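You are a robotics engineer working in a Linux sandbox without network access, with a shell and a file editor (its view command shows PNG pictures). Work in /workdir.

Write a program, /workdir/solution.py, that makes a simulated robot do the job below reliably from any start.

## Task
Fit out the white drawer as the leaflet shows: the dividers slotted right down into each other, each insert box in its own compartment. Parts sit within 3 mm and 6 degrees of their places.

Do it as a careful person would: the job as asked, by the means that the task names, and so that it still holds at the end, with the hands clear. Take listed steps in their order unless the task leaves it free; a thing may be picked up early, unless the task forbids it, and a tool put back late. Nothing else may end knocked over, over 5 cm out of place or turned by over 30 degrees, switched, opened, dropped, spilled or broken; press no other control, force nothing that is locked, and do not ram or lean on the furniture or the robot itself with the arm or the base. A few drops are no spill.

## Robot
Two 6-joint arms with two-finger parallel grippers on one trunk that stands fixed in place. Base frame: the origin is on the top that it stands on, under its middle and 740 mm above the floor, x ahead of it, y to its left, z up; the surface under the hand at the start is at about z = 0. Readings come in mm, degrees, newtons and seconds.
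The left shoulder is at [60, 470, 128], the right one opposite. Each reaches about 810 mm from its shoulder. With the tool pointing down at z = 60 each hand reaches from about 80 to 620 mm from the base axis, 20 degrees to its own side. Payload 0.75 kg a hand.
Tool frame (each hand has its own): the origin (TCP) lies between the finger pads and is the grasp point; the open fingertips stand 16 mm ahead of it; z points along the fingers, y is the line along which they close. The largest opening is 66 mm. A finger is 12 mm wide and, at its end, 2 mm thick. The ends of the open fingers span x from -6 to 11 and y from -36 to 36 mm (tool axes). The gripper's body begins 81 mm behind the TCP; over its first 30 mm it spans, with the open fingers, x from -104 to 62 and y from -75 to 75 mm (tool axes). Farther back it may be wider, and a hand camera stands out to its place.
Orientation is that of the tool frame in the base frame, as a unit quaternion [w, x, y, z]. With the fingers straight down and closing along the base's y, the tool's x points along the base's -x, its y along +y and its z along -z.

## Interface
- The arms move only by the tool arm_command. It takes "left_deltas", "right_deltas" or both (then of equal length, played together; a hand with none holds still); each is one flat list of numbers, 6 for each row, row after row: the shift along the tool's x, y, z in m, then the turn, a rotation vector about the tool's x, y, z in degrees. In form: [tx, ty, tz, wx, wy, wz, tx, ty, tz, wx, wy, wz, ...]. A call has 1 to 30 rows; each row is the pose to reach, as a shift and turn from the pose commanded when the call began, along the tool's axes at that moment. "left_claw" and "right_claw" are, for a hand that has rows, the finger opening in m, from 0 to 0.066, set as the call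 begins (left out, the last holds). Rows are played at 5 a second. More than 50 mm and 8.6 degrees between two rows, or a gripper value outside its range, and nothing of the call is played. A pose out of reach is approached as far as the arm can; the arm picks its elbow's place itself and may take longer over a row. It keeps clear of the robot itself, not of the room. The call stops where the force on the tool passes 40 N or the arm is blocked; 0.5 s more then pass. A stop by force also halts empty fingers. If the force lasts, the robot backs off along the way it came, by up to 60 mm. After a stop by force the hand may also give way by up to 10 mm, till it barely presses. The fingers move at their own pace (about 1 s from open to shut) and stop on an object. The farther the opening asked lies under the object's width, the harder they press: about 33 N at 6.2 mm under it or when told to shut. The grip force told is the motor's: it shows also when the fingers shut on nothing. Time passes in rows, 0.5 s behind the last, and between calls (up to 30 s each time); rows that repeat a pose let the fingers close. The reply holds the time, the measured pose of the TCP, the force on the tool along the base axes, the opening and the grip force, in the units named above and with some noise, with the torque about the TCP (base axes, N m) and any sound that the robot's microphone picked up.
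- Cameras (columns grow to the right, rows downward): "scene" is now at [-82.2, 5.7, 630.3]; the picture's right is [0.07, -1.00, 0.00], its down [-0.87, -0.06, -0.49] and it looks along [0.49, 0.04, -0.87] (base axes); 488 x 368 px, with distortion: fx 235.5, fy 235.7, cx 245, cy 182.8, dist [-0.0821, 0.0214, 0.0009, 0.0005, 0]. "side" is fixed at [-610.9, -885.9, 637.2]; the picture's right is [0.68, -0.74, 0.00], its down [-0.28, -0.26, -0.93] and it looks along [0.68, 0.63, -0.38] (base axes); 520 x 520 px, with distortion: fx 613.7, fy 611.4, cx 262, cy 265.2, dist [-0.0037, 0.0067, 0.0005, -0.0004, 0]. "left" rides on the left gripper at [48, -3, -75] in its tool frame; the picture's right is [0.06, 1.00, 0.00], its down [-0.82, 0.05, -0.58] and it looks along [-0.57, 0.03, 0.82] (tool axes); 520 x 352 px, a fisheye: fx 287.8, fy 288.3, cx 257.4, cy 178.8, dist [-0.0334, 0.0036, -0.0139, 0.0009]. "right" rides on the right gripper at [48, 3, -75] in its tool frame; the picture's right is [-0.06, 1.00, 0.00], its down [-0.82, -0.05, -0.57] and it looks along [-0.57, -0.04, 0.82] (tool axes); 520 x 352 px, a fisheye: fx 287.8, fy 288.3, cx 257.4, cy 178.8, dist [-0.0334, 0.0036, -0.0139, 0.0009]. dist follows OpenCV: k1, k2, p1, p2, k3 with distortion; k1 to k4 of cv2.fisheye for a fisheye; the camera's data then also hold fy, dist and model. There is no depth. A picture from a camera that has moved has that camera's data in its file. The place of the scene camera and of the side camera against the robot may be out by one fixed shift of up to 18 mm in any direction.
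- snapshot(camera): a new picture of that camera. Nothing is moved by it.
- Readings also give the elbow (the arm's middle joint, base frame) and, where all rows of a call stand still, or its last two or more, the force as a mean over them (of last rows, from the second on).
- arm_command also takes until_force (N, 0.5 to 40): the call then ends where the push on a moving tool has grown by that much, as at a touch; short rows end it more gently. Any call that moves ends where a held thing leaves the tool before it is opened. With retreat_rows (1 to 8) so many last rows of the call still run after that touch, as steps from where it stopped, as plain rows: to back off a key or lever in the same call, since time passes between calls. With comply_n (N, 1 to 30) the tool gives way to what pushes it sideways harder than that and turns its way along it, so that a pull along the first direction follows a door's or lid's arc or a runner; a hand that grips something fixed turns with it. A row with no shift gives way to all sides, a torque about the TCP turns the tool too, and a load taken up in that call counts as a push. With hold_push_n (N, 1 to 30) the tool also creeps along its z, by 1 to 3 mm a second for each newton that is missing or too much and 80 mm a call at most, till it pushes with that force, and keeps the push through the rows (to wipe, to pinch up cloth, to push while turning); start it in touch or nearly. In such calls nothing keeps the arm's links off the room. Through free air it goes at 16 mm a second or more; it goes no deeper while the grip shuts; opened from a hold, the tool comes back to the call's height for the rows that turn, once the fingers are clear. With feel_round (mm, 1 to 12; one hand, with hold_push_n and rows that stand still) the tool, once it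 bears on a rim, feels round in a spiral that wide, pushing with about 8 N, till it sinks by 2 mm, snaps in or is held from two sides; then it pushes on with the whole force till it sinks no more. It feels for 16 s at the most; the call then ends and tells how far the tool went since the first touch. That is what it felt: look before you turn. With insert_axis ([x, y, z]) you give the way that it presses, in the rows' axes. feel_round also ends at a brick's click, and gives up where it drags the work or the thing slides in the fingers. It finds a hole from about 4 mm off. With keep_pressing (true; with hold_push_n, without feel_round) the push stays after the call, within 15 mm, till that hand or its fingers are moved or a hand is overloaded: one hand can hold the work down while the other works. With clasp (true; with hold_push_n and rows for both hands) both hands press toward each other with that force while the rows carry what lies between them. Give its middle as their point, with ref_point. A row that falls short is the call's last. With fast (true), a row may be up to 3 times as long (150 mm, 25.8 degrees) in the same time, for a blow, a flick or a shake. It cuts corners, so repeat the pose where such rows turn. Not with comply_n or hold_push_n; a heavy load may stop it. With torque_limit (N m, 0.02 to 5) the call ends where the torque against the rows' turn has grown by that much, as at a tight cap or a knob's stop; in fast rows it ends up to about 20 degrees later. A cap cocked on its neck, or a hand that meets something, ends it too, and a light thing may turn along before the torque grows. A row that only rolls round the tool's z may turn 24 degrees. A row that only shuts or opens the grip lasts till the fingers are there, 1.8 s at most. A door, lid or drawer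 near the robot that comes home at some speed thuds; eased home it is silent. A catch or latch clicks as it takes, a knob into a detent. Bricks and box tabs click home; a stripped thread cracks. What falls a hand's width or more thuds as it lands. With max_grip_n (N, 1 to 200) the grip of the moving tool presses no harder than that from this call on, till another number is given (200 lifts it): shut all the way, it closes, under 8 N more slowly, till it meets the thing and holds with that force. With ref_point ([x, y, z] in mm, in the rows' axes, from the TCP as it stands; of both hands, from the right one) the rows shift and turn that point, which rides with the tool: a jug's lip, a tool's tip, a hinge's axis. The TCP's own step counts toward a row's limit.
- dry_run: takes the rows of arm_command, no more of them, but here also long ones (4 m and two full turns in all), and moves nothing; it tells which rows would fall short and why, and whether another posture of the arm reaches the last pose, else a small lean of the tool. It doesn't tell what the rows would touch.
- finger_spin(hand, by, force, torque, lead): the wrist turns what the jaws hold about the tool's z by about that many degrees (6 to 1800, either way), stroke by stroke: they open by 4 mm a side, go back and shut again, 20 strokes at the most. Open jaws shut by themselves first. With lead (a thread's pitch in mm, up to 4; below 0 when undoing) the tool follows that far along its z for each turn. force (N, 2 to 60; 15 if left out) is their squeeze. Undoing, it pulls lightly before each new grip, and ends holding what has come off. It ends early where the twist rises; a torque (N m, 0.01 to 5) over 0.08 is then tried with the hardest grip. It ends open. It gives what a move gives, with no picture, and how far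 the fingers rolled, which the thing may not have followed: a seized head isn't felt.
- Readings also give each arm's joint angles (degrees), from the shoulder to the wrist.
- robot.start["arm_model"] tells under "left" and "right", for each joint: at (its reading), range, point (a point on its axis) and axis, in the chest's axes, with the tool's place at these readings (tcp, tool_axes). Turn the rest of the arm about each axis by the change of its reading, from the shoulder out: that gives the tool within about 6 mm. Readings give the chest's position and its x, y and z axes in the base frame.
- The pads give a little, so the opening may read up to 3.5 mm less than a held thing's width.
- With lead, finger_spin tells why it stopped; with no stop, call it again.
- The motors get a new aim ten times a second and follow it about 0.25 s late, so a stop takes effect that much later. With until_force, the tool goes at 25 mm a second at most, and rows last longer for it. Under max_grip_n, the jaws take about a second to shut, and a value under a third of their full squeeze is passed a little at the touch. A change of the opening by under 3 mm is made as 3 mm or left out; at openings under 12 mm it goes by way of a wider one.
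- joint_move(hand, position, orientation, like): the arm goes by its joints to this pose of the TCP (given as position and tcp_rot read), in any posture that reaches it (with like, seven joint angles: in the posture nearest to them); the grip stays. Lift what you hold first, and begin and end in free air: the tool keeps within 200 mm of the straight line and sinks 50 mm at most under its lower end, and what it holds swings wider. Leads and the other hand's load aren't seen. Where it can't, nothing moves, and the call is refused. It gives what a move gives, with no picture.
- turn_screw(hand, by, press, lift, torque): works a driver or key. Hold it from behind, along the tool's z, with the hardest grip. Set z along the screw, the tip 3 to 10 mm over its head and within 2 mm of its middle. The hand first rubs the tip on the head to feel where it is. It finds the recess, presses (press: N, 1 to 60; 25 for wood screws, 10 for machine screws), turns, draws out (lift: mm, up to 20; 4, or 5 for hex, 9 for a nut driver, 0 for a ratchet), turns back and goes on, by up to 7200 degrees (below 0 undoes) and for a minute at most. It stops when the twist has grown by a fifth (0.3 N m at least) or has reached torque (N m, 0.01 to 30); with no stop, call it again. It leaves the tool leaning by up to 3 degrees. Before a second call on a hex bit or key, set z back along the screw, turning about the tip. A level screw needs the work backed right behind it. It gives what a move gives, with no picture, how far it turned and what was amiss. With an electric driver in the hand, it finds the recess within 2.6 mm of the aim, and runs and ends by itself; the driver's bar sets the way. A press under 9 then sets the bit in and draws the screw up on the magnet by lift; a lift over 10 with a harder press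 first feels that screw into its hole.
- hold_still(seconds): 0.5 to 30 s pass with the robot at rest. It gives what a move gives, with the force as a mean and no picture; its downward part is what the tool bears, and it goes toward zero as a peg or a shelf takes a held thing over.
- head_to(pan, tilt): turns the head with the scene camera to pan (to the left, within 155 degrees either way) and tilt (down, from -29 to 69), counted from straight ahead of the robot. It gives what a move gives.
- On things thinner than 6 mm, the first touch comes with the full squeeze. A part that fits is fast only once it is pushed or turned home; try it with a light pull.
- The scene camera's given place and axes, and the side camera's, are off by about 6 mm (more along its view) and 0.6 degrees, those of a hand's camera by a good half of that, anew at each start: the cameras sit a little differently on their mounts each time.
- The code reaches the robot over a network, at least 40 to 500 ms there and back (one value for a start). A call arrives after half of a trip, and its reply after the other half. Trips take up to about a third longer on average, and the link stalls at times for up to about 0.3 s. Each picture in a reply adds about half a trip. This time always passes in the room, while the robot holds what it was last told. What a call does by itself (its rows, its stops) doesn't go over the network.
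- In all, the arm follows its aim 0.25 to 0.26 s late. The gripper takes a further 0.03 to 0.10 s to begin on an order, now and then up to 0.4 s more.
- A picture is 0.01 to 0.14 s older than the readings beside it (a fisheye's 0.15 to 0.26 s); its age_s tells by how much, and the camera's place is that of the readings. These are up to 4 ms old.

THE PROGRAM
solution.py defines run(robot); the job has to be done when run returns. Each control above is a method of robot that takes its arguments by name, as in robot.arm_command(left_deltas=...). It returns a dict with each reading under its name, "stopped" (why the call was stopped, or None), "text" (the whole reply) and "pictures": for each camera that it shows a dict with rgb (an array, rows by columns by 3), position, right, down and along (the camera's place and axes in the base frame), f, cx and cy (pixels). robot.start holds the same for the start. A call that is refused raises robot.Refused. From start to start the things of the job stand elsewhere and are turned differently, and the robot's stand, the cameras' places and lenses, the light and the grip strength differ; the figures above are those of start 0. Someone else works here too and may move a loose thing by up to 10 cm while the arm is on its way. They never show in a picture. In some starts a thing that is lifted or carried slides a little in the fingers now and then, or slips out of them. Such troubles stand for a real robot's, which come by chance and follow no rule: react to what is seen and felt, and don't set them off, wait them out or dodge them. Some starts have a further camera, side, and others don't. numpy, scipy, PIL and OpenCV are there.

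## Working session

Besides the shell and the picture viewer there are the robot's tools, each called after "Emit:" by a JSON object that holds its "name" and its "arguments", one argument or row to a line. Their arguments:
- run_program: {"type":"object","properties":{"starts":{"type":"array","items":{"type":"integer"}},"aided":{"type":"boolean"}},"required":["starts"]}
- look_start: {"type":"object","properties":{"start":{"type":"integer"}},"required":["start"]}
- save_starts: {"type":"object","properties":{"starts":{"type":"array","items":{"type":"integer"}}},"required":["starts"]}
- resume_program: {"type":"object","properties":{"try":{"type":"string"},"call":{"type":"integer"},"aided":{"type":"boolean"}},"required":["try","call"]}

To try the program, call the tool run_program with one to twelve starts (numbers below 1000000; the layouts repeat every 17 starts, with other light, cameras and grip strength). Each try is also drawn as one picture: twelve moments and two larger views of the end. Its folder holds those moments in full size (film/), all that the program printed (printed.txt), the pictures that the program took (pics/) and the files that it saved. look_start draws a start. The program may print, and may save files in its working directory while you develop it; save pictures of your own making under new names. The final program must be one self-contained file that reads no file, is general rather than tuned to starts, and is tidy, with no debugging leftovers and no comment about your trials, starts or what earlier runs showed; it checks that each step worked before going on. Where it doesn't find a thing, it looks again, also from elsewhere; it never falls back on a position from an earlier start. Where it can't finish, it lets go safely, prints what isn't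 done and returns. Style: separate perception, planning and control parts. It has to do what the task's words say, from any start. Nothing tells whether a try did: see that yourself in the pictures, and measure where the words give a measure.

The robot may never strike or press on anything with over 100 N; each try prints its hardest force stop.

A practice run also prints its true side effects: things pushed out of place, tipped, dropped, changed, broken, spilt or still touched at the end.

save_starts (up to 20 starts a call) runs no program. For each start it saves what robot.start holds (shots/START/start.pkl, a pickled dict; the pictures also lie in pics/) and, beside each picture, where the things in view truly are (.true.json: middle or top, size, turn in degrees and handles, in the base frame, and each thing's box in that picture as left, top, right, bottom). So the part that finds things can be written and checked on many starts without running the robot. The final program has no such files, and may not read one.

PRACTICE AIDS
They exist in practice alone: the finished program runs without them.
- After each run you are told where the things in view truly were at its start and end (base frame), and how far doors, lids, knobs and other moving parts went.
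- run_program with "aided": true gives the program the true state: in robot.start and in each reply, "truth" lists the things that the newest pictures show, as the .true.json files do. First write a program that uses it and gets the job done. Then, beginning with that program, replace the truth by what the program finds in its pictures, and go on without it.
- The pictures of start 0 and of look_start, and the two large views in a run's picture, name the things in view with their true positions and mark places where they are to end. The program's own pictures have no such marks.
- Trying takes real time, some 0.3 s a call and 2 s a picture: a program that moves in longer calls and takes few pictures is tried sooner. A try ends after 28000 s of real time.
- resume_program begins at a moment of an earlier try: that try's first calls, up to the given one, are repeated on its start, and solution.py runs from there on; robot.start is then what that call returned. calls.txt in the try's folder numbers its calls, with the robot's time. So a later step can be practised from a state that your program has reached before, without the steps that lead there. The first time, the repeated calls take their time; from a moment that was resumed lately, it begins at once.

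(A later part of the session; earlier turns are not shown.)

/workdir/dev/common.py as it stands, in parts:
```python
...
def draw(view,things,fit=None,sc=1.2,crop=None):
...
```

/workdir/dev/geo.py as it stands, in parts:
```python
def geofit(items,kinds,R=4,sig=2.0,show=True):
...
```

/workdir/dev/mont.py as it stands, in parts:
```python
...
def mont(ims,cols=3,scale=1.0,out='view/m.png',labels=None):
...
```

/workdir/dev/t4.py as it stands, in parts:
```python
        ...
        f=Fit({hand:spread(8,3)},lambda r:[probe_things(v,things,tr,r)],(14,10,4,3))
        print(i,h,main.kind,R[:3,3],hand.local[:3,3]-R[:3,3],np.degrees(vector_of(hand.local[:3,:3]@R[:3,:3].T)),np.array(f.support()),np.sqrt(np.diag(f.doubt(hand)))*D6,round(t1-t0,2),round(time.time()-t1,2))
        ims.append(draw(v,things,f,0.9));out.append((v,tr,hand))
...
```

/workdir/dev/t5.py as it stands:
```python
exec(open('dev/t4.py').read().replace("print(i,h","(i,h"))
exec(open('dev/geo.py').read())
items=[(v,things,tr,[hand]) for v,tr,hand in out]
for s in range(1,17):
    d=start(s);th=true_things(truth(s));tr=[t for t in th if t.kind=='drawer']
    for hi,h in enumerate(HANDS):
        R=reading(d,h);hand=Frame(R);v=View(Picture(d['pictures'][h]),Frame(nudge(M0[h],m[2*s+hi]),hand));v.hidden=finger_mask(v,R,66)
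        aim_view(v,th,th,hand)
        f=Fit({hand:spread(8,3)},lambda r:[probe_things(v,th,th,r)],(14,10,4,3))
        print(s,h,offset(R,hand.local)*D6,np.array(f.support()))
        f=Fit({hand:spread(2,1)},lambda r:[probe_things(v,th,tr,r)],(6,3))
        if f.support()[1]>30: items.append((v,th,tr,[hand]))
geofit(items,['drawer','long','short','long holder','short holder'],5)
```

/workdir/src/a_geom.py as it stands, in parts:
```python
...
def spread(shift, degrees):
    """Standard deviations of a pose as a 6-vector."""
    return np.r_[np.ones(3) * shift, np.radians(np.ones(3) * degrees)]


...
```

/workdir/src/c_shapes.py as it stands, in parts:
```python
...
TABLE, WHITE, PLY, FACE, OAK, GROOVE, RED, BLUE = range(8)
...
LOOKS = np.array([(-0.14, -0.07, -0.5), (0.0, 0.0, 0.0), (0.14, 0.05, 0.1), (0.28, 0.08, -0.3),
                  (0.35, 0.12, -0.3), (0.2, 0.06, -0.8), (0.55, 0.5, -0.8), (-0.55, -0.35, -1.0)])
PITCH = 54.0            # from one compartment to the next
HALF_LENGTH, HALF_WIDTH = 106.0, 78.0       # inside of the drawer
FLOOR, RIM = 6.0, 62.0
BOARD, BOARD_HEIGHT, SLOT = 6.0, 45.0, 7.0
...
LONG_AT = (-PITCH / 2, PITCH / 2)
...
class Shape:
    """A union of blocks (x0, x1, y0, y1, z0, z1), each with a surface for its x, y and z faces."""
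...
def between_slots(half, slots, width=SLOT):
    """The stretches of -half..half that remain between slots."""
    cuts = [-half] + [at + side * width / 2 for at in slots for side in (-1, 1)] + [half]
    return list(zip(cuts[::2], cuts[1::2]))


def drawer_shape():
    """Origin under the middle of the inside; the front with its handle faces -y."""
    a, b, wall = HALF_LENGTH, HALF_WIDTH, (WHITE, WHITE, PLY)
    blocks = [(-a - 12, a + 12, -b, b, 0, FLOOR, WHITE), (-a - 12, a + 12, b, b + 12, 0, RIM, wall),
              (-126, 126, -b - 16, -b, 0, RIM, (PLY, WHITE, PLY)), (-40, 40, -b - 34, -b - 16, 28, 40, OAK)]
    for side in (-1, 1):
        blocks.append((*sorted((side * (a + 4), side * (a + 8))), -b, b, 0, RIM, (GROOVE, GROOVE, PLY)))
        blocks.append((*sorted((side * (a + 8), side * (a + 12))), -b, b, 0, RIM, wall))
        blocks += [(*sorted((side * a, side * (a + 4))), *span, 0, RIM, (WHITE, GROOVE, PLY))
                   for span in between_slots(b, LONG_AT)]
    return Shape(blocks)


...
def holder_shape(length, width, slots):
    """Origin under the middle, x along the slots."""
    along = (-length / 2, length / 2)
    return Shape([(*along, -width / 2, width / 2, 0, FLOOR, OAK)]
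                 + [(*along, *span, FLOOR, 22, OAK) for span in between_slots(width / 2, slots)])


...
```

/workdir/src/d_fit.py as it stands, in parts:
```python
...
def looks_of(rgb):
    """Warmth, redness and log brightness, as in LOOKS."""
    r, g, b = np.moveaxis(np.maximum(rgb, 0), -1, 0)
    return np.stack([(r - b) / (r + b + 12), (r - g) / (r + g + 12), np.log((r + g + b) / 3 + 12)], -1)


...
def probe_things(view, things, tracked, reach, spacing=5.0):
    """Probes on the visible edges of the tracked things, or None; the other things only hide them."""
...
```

```bash
cd /workdir; python3 - <<'E'
s=open('src/c_shapes.py').read()
s=s.replace("106.0, 78.0","105.0, 78.0").replace("FLOOR, RIM = 6.0, 62.0","FLOOR, RIM, WALL, GROOVE_DEPTH = 12.0, 62.0, 15.0, 5.0\nHOLDER_FLOOR, HOLDER_TOP = 6.0, 22.0")
a=s.index("    blocks = [(-a - 12");b=s.index("    return Shape(blocks)")
s=s[:a]+'''    blocks = [(-a - WALL, a + WALL, -b, b, 0, FLOOR, WHITE), (-a - WALL, a + WALL, b, b + WALL, 0, RIM, wall),
              (-126, 126, -b - WALL, -b, 0, RIM, (PLY, WHITE, PLY)), (-40, 40, -b - 31, -b - WALL, 33, 45, OAK)]
    for side in (-1, 1):
        inner, groove, core, outer = side * (a + np.array([0, GROOVE_DEPTH, 10, WALL]))
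        blocks.append((*sorted((groove, core)), -b, b, 0, RIM, (GROOVE, GROOVE, PLY)))
        blocks.append((*sorted((core, outer)), -b, b, 0, RIM, wall))
        blocks += [(*sorted((inner, groove)), *span, 0, RIM, (WHITE, GROOVE, PLY)) for span in between_slots(b, LONG_AT)]
'''+s[b:]
s=s.replace("width / 2, 0, FLOOR, OAK)]","width / 2, 0, HOLDER_FLOOR, OAK)]").replace("FLOOR, 22, OAK) for span in between_slots(width / 2, slots)","HOLDER_FLOOR, HOLDER_TOP, OAK) for span in between_slots(width / 2, slots, 8)")
open('src/c_shapes.py','w').write(s)
E
python3 dev/t5.py | tail -50
```

```text
[-0.12 -0.04  0.12  0.    0.06 -0.03] 0.8615384615384616
1 left [-4.33 -1.12 -2.01 -0.72 -0.9  -1.51] [ 0.79 99.86]
1 right [ -4.34   8.2  -13.4    4.92  -2.73  -5.25] [ 0.68 84.04]
2 left [ -2.24  -9.52 -12.15   1.25   1.8   -2.09] [ 0.67 47.45]
2 right [-6.28 -1.92 -0.95 -0.73  1.58 -3.2 ] [  0.76 185.9 ]
3 left [-4.8  -0.15 -2.98 -0.35 -1.9   0.24] [  0.83 176.32]
3 right [ 1.34 -0.69 -6.33 -3.81  1.42 -3.74] [  0.79 109.54]
4 left [-3.24  1.17 -3.3   1.61  2.16  2.19] [  0.72 100.4 ]
4 right [-0.77 -4.18 -2.93 -1.    1.99 -1.74] [  0.85 199.67]
5 left [-4.41  3.5  -3.48  0.68  1.32  0.68] [  0.84 146.16]
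5 right [-2.12 -7.82 -7.1  -1.62  4.22 -3.92] [  0.8  125.49]
6 left [-3.35  0.69  1.27 -0.58 -3.18 -1.88] [  0.84 127.41]
6 right [-3.66  0.71 -5.16  0.91  0.83  0.5 ] [  0.81 131.31]
7 left [-3.45  1.83 -1.75 -1.29 -0.77  2.72] [  0.84 144.85]
7 right [-10.16   2.41  -4.82  -2.1    3.3    3.53] [  0.78 102.12]
8 left [ 0.02 -6.34 -3.47  1.71 -0.84  3.56] [  0.83 149.88]
8 right [-1.68 -5.08  0.23 -1.15  1.43 -2.36] [  0.79 155.42]
9 left [ 3.    1.46 -5.39  5.75  5.36 -0.99] [  0.8  197.29]
9 right [-4.04 -2.96 -1.63  0.47 -0.17 -0.39] [  0.82 116.69]
10 left [ 3.83 -9.38 -1.81 -0.05 -6.91 -2.61] [ 0.78 84.56]
10 right [-1.13  8.58 -5.12 -2.58 -0.44 -3.17] [ 0.78 52.03]
11 left [-2.32 -7.39 -9.55 -0.16 -0.42 -0.88] [  0.79 169.47]
11 right [ 3.3   4.32 -2.44 -3.09  0.45  1.51] [  0.82 179.25]
12 left [ 0.02  0.05 -2.76  2.97  0.89  1.18] [  0.73 166.44]
12 right [-2.18 -6.76 -2.24  0.18  2.79 -3.87] [  0.79 155.11]
13 left [-2.55  3.88 -4.38 -0.4   0.23  0.12] [  0.79 113.02]
13 right [-1.32 -2.76 -6.19  0.47  0.94 -0.06] [  0.75 106.21]
14 left [-4.65  2.1  -1.76 -0.26  0.19  1.51] [  0.75 105.48]
14 right [-12.08  -2.86   1.36   5.16   0.98   1.17] [ 0.71 59.35]
15 left [-7.59 -4.48 -1.87 -2.83 -4.74  3.33] [ 0.7  86.83]
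15 right [ 1.38 -1.54  0.15 -0.45  0.95  3.98] [  0.74 104.21]
16 left [-1.14  6.48  3.79  2.4   0.84 -2.67] [  0.75 120.92]
16 right [ 6.53  6.93 -6.55 -2.98  2.1   0.37] [  0.81 162.4 ]
rms 0.3214119908950256

 ('drawer', 0) 40.0->39.65(0.08)  105.0->104.41(0.06)  110.0->109.10(0.09)  120.0->119.33(0.07)  126.0->126.03(0.05)  
 ('drawer', 1) -109.0->-108.70(0.53)  -93.0->-93.19(0.52)  -78.0->-78.03(0.52)  -30.5->-29.75(0.52)  -23.5->-23.18(0.52)  23.5->23.89(0.52)  30.5->30.39(0.52)  78.0->77.86(0.52)  93.0->92.92(0.52)  
 ('drawer', 2) 0.0->0.05(0.05)  12.0->12.82(0.09)  33.0->36.80(0.79)  45.0->43.92(0.17)  62.0->61.95(0.05)  
 ('long', 0) 3.5->3.55(0.04)  50.5->50.37(0.05)  57.5->57.76(0.06)  109.0->108.95(0.13)  
 ('long', 1) 3.0->2.83(0.01)  
 ('long', 2) 0.0->0.98(0.82)  22.5->21.87(0.81)  45.0->45.12(0.81)  
 ('long holder', 0) 60.0->59.96(0.08)  
 ('long holder', 1) 26.0->25.94(0.10)  34.0->34.15(0.12)  50.0->50.02(0.05)  
 ('long holder', 2) 0.0->1.08(0.82)  6.0->4.54(1.71)  22.0->22.25(0.81)  
 ('short', 0) 23.5->23.51(0.15)  30.5->31.57(0.10)  77.0->76.81(0.08)  
 ('short', 1) 3.0->2.87(0.02)  
 ('short', 2) 0.0->0.78(0.86)  22.5->21.33(0.87)  45.0->44.79(0.86)  
 ('short holder', 0) 50.0->49.88(0.07)  
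 ('short holder', 1) 4.0->3.29(0.16)  46.0->45.95(0.16)  54.0->53.96(0.16)  70.0->69.94(0.07)  
 ('short holder', 2) 0.0->0.72(0.87)  6.0->6.19(1.98)  22.0->22.02(0.86)  
```

```bash
cd /workdir; cat > dev/t6.py <<'E'
exec(open('dev/t4.py').read().replace("print(i,h","if main.kind=='drawer':print(i,h"))
exec(open('dev/geo.py').read())
ims=[]
for k in (1,5,8,7):
    v,tr,hand=out[k]
    f=Fit({hand:spread(2,1)},lambda r:[probe_things(v,things,tr,r)],(6,3))
    ims.append(draw(v,things,f,2.4)[:int(290*2.4),int(80*2.4):int(460*2.4)])
mont(ims,2)
geofit([(v,things,tr,[hand]) for v,tr,hand in out if tr[0].kind=='drawer'],['drawer'],4)
E
python3 dev/t6.py
```

```text
[ 0.08 -0.1   0.14 -0.02 -0.05  0.02] 0.8653846153846154
[-0.12 -0.04  0.12  0.    0.06 -0.03] 0.8615384615384616
4 right drawer [152.4  -3.2 199.9] [1.44 5.88 2.74] [-0.09 -3.11 -1.7 ] [  0.94 111.8 ] [0.19 0.37 0.17 0.11 0.07 0.04] 0.03 0.11
7 right drawer [169.8   1.  135.8] [2.39 5.07 2.71] [-0.19 -3.   -1.24] [  0.93 109.21] [0.08 0.18 0.1  0.07 0.05 0.03] 0.03 0.11
10 right drawer [239.2 -37.5 143.3] [4.25 3.   1.84] [ 0.43 -2.22 -0.94] [  0.91 100.27] [0.1  0.22 0.11 0.09 0.05 0.03] 0.03 0.1
13 right drawer [241.7  81.   97. ] [3.97 1.8  2.56] [ 1.13 -1.35 -0.96] [ 0.88 73.02] [0.23 0.17 0.1  0.11 0.12 0.08] 0.03 0.08
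16 left drawer [241.7 104.  169.5] [ 3.24 -1.21  4.34] [-0.42  0.17  3.72] [  0.77 102.76] [0.13 0.3  0.18 0.11 0.06 0.03] 0.03 0.11
19 left drawer [242.  -37.8  94.2] [ 3.17 -0.54  3.81] [-1.06  0.54  3.12] [ 0.8  69.61] [0.24 0.18 0.1  0.12 0.13 0.08] 0.03 0.08
22 left drawer [300.7  95.6 164.7] [ 1.85 -6.18  6.87] [ 1.15 -0.64  3.63] [ 0.88 55.24] [0.52 0.43 0.41 0.17 0.22 0.06] 0.03 0.07
27 right drawer [ 375.9 -128.5  174.6] [ -5.43 -10.61  -7.77] [-4.66  1.32 -1.31] [0.31 8.79] [0.66 1.62 2.84 0.73 0.3  0.13] 0.02 0.03
rms 0.39662739137363945

 ('drawer', 0) 40.0->39.43(0.09)  105.0->103.43(0.11)  110.0->108.22(0.15)  120.0->117.95(0.12)  126.0->126.02(0.05)  
 ('drawer', 1) -109.0->-108.15(0.65)  -93.0->-92.83(0.63)  -78.0->-77.73(0.63)  -30.5->-29.21(0.63)  -23.5->-22.70(0.63)  23.5->23.58(0.63)  30.5->29.98(0.63)  78.0->76.76(0.64)  93.0->91.80(0.64)  
 ('drawer', 2) 0.0->0.02(0.05)  12.0->13.99(0.13)  33.0->34.06(1.37)  45.0->43.67(0.22)  62.0->61.98(0.05)  
```

View /workdir/view/m.png

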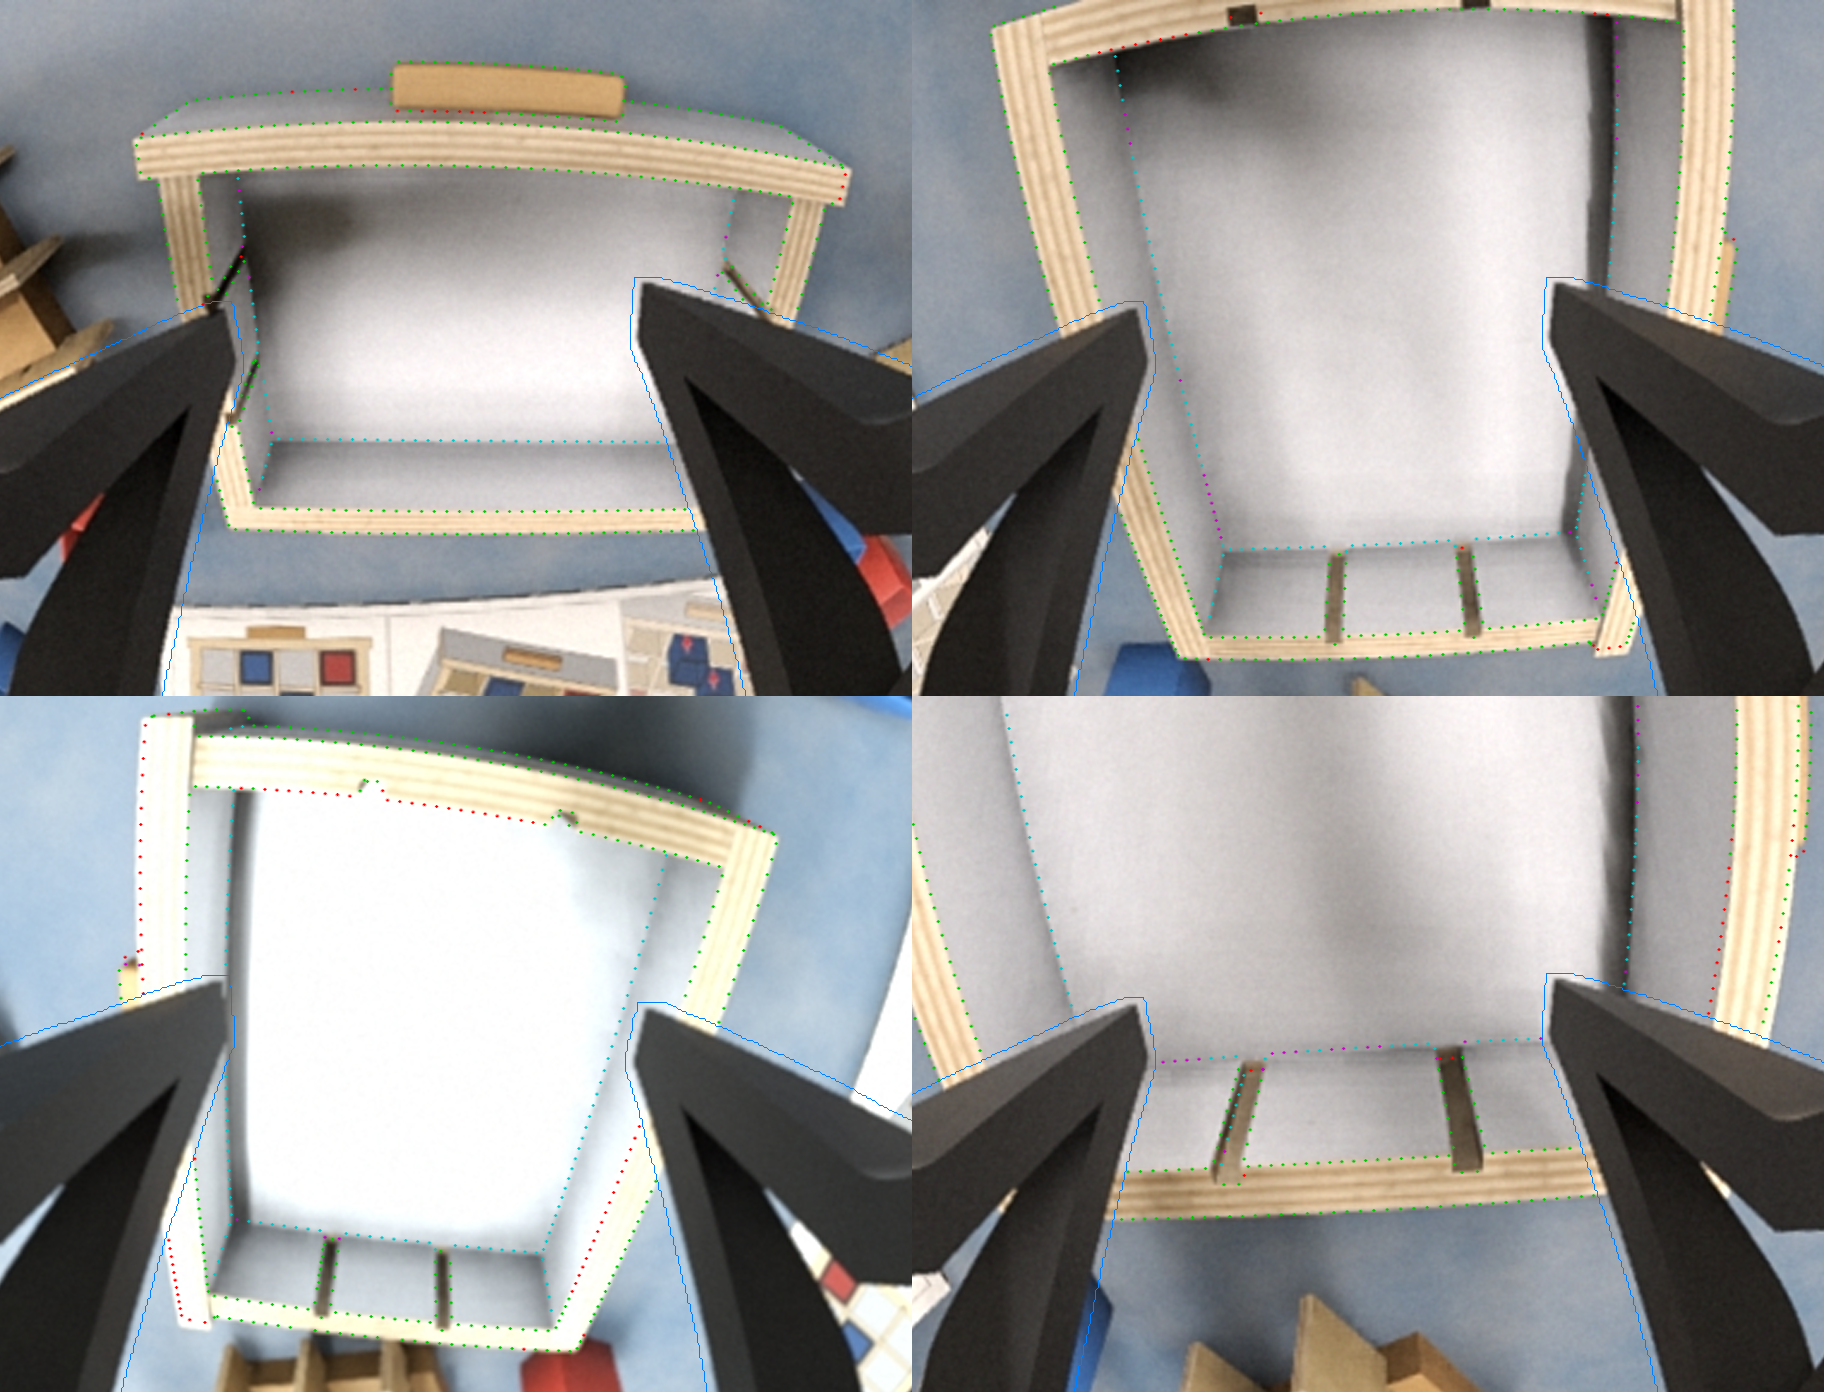

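```bash
cd /workdir; sed -i 's/FLOOR, RIM, WALL, GROOVE_DEPTH = 12.0, 62.0, 15.0, 5.0/FLOOR, RIM, FRONT_TOP, WALL, GROOVE_DEPTH = 12.0, 57.0, 62.0, 15.0, 5.0/; s/-b - WALL, -b, 0, RIM, (PLY/-b - WALL, -b, 0, FRONT_TOP, (PLY/' src/c_shapes.py; python3 dev/t6.py; python3 dev/t5.py | tail -50
```

```text
[ 0.08 -0.1   0.14 -0.02 -0.05  0.02] 0.8653846153846154
[-0.12 -0.04  0.12  0.    0.06 -0.03] 0.8615384615384616
4 right drawer [152.4  -3.2 199.9] [ 3.99  5.87 -0.98] [-0.14 -2.42 -1.73] [  0.94 109.52] [0.18 0.39 0.17 0.11 0.07 0.04] 0.03 0.11
7 right drawer [169.8   1.  135.8] [ 3.92  4.63 -1.66] [-0.09 -2.5  -1.2 ] [  0.94 107.99] [0.08 0.2  0.1  0.08 0.05 0.03] 0.03 0.11
10 right drawer [239.2 -37.5 143.3] [ 3.46  4.28 -1.  ] [-0.26 -2.09 -1.16] [ 0.91 95.86] [0.11 0.21 0.1  0.09 0.05 0.03] 0.03 0.1
13 right drawer [241.7  81.   97. ] [ 2.24  2.66 -1.53] [ 0.06 -1.93 -1.96] [ 0.88 71.38] [0.22 0.19 0.09 0.13 0.12 0.08] 0.03 0.08
16 left drawer [241.7 104.  169.5] [ 2.74 -1.63  0.4 ] [-0.22  0.18  3.82] [  0.86 117.31] [0.13 0.28 0.16 0.1  0.06 0.03] 0.03 0.11
19 left drawer [242.  -37.8  94.2] [ 1.89 -0.81  0.41] [-0.07  0.21  4.11] [ 0.79 67.72] [0.22 0.19 0.08 0.13 0.12 0.08] 0.03 0.08
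22 left drawer [300.7  95.6 164.7] [ 1.26 -6.5   2.22] [ 1.28 -0.87  3.67] [ 0.88 55.27] [0.59 0.46 0.43 0.18 0.26 0.06] 0.03 0.07
27 right drawer [ 375.9 -128.5  174.6] [-3.62 -3.53 -8.72] [-4.59  1.66 -1.27] [0.46 7.86] [1.18 1.89 4.   0.81 0.52 0.18] 0.02 0.03
rms 0.31110754488289616

 ('drawer', 0) 40.0->39.40(0.08)  105.0->105.43(0.09)  110.0->110.37(0.14)  120.0->120.37(0.11)  126.0->126.00(0.05)  
 ('drawer', 1) -109.0->-108.74(0.64)  -93.0->-93.25(0.63)  -78.0->-78.19(0.63)  -30.5->-30.42(0.63)  -23.5->-23.77(0.63)  23.5->23.74(0.63)  30.5->30.35(0.63)  78.0->78.20(0.63)  93.0->93.60(0.64)  
 ('drawer', 2) 0.0->0.01(0.05)  12.0->8.43(0.17)  33.0->34.04(0.85)  45.0->43.11(0.19)  57.0->57.38(0.13)  62.0->61.99(0.05)  
[-0.12 -0.04  0.12  0.    0.06 -0.03] 0.8615384615384616
1 left [-5.27 -1.65  0.96 -1.04 -0.55 -1.46] [ 0.79 98.95]
1 right [-9.37  1.38  1.01  2.74 -1.65 -5.25] [  0.77 102.97]
2 left [  0.53 -13.86 -12.6   -0.03   1.06  -2.25] [ 0.62 43.14]
2 right [-5.57 -1.97 -0.16 -0.66  1.32 -3.17] [  0.85 204.25]
3 left [-4.51 -1.88 -0.54 -0.88 -1.97  0.27] [  0.84 179.63]
3 right [ 2.29  1.16 -3.97 -3.21  1.23 -3.76] [  0.79 106.33]
4 left [-1.22  0.02 -1.61  1.07  1.56  2.2 ] [  0.77 106.75]
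4 right [-1.   -2.03 -0.42 -0.3   2.11 -1.78] [  0.87 200.02]
5 left [-2.93  1.47 -1.34  0.09  0.97  0.69] [  0.85 146.88]
5 right [-2.27 -6.72 -4.06 -1.24  4.37 -3.9 ] [  0.81 123.86]
6 left [-0.91  2.29  2.16 -0.27 -3.76 -1.63] [  0.85 131.43]
6 right [-4.24  4.58 -2.4   1.79  0.94  0.48] [  0.9  142.96]
7 left [-1.94 -0.16  0.42 -1.97 -1.27  2.69] [  0.86 149.07]
7 right [-2.33  3.44 -0.69 -1.9   0.83  3.51] [ 0.77 98.44]
8 left [ 0.39 -9.22 -1.19  0.96 -0.91  3.61] [  0.84 149.88]
8 right [-1.93 -5.96  0.8  -1.3   1.63 -2.46] [  0.82 156.42]
9 left [ 3.21  0.04 -3.17  5.21  5.31 -1.01] [  0.82 193.76]
9 right [-1.92 -1.06  0.7   1.12 -0.74 -0.37] [  0.82 123.49]
10 left [  3.43 -10.38   2.16  -0.33  -6.78  -2.66] [ 0.77 89.08]
10 right [-0.73  7.63 -3.4  -2.6  -0.55 -3.22] [ 0.77 51.6 ]
11 left [-5.75 -7.5  -6.01 -0.16  0.43 -1.02] [  0.79 163.13]
11 right [ 3.75  6.11 -0.2  -2.48  0.26  1.5 ] [  0.87 179.66]
12 left [ 1.23 -2.17 -0.6   2.34  0.5   1.1 ] [  0.79 178.57]
12 right [-1.53 -5.12 -0.23  0.67  2.55 -3.79] [  0.83 160.22]
13 left [-5.16  3.14 -0.87 -0.64  0.95  0.12] [  0.75 107.16]
13 right [-2.05 -3.72 -1.61  0.3   1.08 -0.19] [  0.79 110.45]
14 left [-2.97  0.3  -0.16 -0.92 -0.36  1.53] [  0.76 107.86]
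14 right [-11.13  -4.53   1.97   4.76   0.65   0.97] [ 0.75 62.23]
15 left [-7.38 -4.6   1.42 -2.96 -5.02  3.17] [ 0.75 90.17]
15 right [ 4.24  2.28  1.54  0.64 -0.04  4.19] [  0.77 106.01]
16 left [-0.32  6.98  4.34  2.54  0.78 -2.44] [  0.76 122.04]
16 right [ 4.31  8.76 -4.51 -2.58  2.64  0.44] [  0.87 175.46]
rms 0.26410301712631584

 ('drawer', 0) 40.0->39.38(0.07)  105.0->105.18(0.06)  110.0->109.97(0.08)  120.0->120.26(0.07)  126.0->125.99(0.05)  
 ('drawer', 1) -109.0->-108.51(0.53)  -93.0->-92.98(0.52)  -78.0->-77.96(0.52)  -30.5->-30.23(0.52)  -23.5->-23.66(0.52)  23.5->23.80(0.52)  30.5->30.37(0.52)  78.0->78.17(0.52)  93.0->93.40(0.52)  
 ('drawer', 2) 0.0->0.01(0.05)  12.0->8.38(0.12)  33.0->34.69(0.63)  45.0->42.94(0.16)  57.0->57.53(0.09)  62.0->61.99(0.05)  
 ('long', 0) 3.5->3.55(0.04)  50.5->50.37(0.05)  57.5->57.76(0.06)  109.0->108.95(0.13)  
 ('long', 1) 3.0->2.83(0.01)  
 ('long', 2) 0.0->0.98(0.82)  22.5->21.87(0.81)  45.0->45.12(0.81)  
 ('long holder', 0) 60.0->59.96(0.08)  
 ('long holder', 1) 26.0->25.94(0.10)  34.0->34.15(0.12)  50.0->50.02(0.05)  
 ('long holder', 2) 0.0->1.08(0.82)  6.0->4.54(1.71)  22.0->22.25(0.81)  
 ('short', 0) 23.5->23.51(0.15)  30.5->31.57(0.10)  77.0->76.81(0.08)  
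 ('short', 1) 3.0->2.87(0.02)  
 ('short', 2) 0.0->0.78(0.86)  22.5->21.33(0.87)  45.0->44.79(0.86)  
 ('short holder', 0) 50.0->49.88(0.07)  
 ('short holder', 1) 4.0->3.29(0.16)  46.0->45.95(0.16)  54.0->53.96(0.16)  70.0->69.94(0.07)  
 ('short holder', 2) 0.0->0.72(0.87)  6.0->6.19(1.98)  22.0->22.02(0.86)  
```

```bash
cd /workdir; sed -i 's/= 12.0, 57.0, 62.0/= 8.0, 58.0, 62.0/; s/-b - WALL, 33, 45, OAK/-b - WALL, 33, 43, OAK/' src/c_shapes.py; cat > dev/stats.py <<'E'
NAMES='TABLE WHITE PLY FACE OAK GROOVE RED BLUE'.split()
def stats(items):
    G={};CA=[]
    for v,th,tr,fr in items:
        p=probe_things(v,th,tr,3,3)
        if p is None: continue
        L=looks_of(p.rgb);c=L.shape[1]//2
        pull=p.quality*np.exp(-.5*(p.found/1.)**2);k=pull.argmax(1);i=np.arange(len(k))
        for j in i:
            a,b=p.surface[0,j],p.surface[3,j];sg=1
            if a>b:a,b,sg=b,a,-1
            G.setdefault((a,b,p.clean[j]),[]).append(np.r_[L[j,c-3*sg],L[j,c+3*sg]-L[j,c-3*sg],p.found[j,k[j]]*sg,pull[j,k[j]]])
    for k in sorted(G):
        a=np.array(G[k]);ok=a[:,7]>.06
        if len(a)>60: print(NAMES[k[0]],NAMES[k[1]],int(k[2]),len(a),'A',np.median(a[:,:3],0),'d',np.median(a[:,3:6],0),'exp',LOOKS[k[1]]-LOOKS[k[0]],'sd',a[:,3:6].std(0),'ok %.2f q %.2f bias %.2f sd %.2f'%(ok.mean(),np.median(a[:,7]),a[ok,6].mean(),a[ok,6].std()),'slope %.2f'%np.polyfit(a[ok,5],a[ok,6],1)[0])
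E
cat dev/t5.py > dev/t7.py; echo "exec(open('dev/stats.py').read());stats(items)" >> dev/t7.py; python3 dev/t7.py | tail -42 | grep -v "'long\|'short"
```

```text
15 left [-7.86 -4.5   0.54 -2.92 -4.81  3.22] [ 0.79 95.29]
15 right [2.51 2.12 0.88 0.61 0.52 4.06] [  0.74 104.57]
16 left [ 0.42  6.48  4.17  2.39  0.48 -2.5 ] [  0.76 122.41]
16 right [ 4.69  8.41 -4.98 -2.65  2.56  0.43] [  0.87 174.93]
rms 0.2621309396371219

 ('drawer', 0) 40.0->39.44(0.07)  105.0->105.19(0.06)  110.0->109.96(0.08)  120.0->120.27(0.07)  126.0->126.00(0.05)  
 ('drawer', 1) -109.0->-108.64(0.53)  -93.0->-93.04(0.52)  -78.0->-78.03(0.52)  -30.5->-30.30(0.52)  -23.5->-23.71(0.52)  23.5->23.74(0.52)  30.5->30.32(0.52)  78.0->78.14(0.52)  93.0->93.36(0.52)  
 ('drawer', 2) 0.0->0.01(0.05)  8.0->8.31(0.12)  33.0->34.98(0.69)  43.0->42.74(0.16)  58.0->57.55(0.10)  62.0->61.99(0.05)  
TABLE WHITE 1 798 A [-0.07 -0.03  4.65] d [0.06 0.03 0.25] exp [0.14 0.07 0.5 ] sd [0.04 0.02 0.21] ok 0.95 q 0.44 bias 0.05 sd 0.28 slope -0.32
TABLE PLY 0 706 A [-0.04 -0.02  4.91] d [0.12 0.05 0.41] exp [0.28 0.12 0.6 ] sd [0.06 0.03 0.41] ok 0.78 q 0.34 bias -0.19 sd 0.61 slope 0.38
TABLE PLY 1 4319 A [-0.04 -0.02  4.81] d [0.15 0.06 0.5 ] exp [0.28 0.12 0.6 ] sd [0.04 0.02 0.26] ok 1.00 q 0.56 bias -0.05 sd 0.25 slope -0.01
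TABLE FACE 1 300 A [-0.05 -0.03  4.96] d [0.23 0.09 0.11] exp [0.42 0.15 0.2 ] sd [0.04 0.02 0.21] ok 0.99 q 0.48 bias 0.24 sd 0.33 slope -0.01
TABLE OAK 0 178 A [-0.04 -0.02  4.85] d [0.29 0.12 0.1 ] exp [0.49 0.19 0.2 ] sd [0.05 0.02 0.22] ok 0.92 q 0.46 bias 0.52 sd 0.40 slope -0.79
TABLE OAK 1 745 A [-0.02 -0.01  4.77] d [0.26 0.11 0.1 ] exp [0.49 0.19 0.2 ] sd [0.05 0.02 0.24] ok 0.98 q 0.45 bias 0.12 sd 0.33 slope -0.38
WHITE WHITE 1 3531 A [-0.01 -0.    5.09] d [ 0.    0.   -0.08] exp [0. 0. 0.] sd [0.02 0.01 0.25] ok 0.90 q 0.35 bias 0.01 sd 0.44 slope -0.14
WHITE PLY 0 230 A [0.04 0.01 4.97] d [0.08 0.03 0.39] exp [0.14 0.05 0.1 ] sd [0.04 0.02 0.35] ok 0.92 q 0.54 bias -0.21 sd 0.42 slope -0.14
WHITE PLY 1 5209 A [0.02 0.01 5.19] d [0.1  0.03 0.17] exp [0.14 0.05 0.1 ] sd [0.03 0.01 0.24] ok 0.98 q 0.60 bias -0.03 sd 0.30 slope -0.16
WHITE OAK 1 129 A [0.09 0.05 5.02] d [ 0.19  0.07 -0.23] exp [ 0.35  0.12 -0.3 ] sd [0.05 0.02 0.18] ok 0.91 q 0.52 bias 0.39 sd 0.44 slope 0.93
WHITE GROOVE 0 329 A [-0.    0.    5.19] d [ 0.13  0.05 -0.79] exp [ 0.2   0.06 -0.8 ] sd [0.03 0.02 0.23] ok 1.00 q 0.78 bias 0.33 sd 0.26 slope 0.02
WHITE GROOVE 1 844 A [0.  0.  5.2] d [ 0.13  0.05 -0.78] exp [ 0.2   0.06 -0.8 ] sd [0.05 0.02 0.32] ok 0.96 q 0.76 bias 0.13 sd 0.41 slope -0.30
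PLY PLY 1 70 A [0.14 0.05 5.01] d [ 0.   -0.    0.23] exp [0. 0. 0.] sd [0.12 0.05 0.66] ok 0.37 q 0.02 bias -0.10 sd 0.61 slope -0.24
PLY FACE 1 1368 A [0.13 0.05 5.35] d [ 0.1   0.04 -0.29] exp [ 0.14  0.03 -0.4 ] sd [0.07 0.03 0.3 ] ok 0.93 q 0.53 bias -0.04 sd 0.48 slope -0.12
PLY OAK 0 64 A [0.13 0.05 5.11] d [ 0.14  0.05 -0.28] exp [ 0.21  0.07 -0.4 ] sd [0.07 0.03 0.37] ok 0.91 q 0.18 bias 0.34 sd 1.00 slope 0.17
PLY OAK 1 759 A [0.13 0.05 5.26] d [ 0.16  0.06 -0.4 ] exp [ 0.21  0.07 -0.4 ] sd [0.09 0.04 0.5 ] ok 0.98 q 0.51 bias -0.28 sd 0.33 slope 0.02
PLY GROOVE 1 321 A [0.12 0.04 5.33] d [ 0.05  0.02 -0.53] exp [ 0.06  0.01 -0.9 ] sd [0.04 0.01 0.25] ok 0.99 q 0.68 bias 0.24 sd 0.28 slope 0.18
PLY RED 1 98 A [0.11 0.04 5.46] d [ 0.25  0.22 -1.06] exp [ 0.41  0.45 -0.9 ] sd [0.16 0.12 0.24] ok 0.86 q 0.51 bias 0.25 sd 0.19 slope 0.51
PLY BLUE 1 88 A [0.12 0.05 5.31] d [-0.23 -0.08 -1.24] exp [-0.69 -0.4  -1.1 ] sd [0.11 0.06 0.27] ok 0.89 q 0.15 bias 0.12 sd 0.13 slope -0.11
FACE OAK 1 836 A [0.29 0.1  4.72] d [0.03 0.02 0.17] exp [0.07 0.04 0.  ] sd [0.06 0.03 0.27] ok 0.93 q 0.37 bias -0.03 sd 0.43 slope 0.17
OAK OAK 1 264 A [0.35 0.13 4.6 ] d [-0.01 -0.    0.18] exp [0. 0. 0.] sd [0.09 0.04 0.52] ok 0.87 q 0.39 bias -0.01 sd 0.46 slope -0.18
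```

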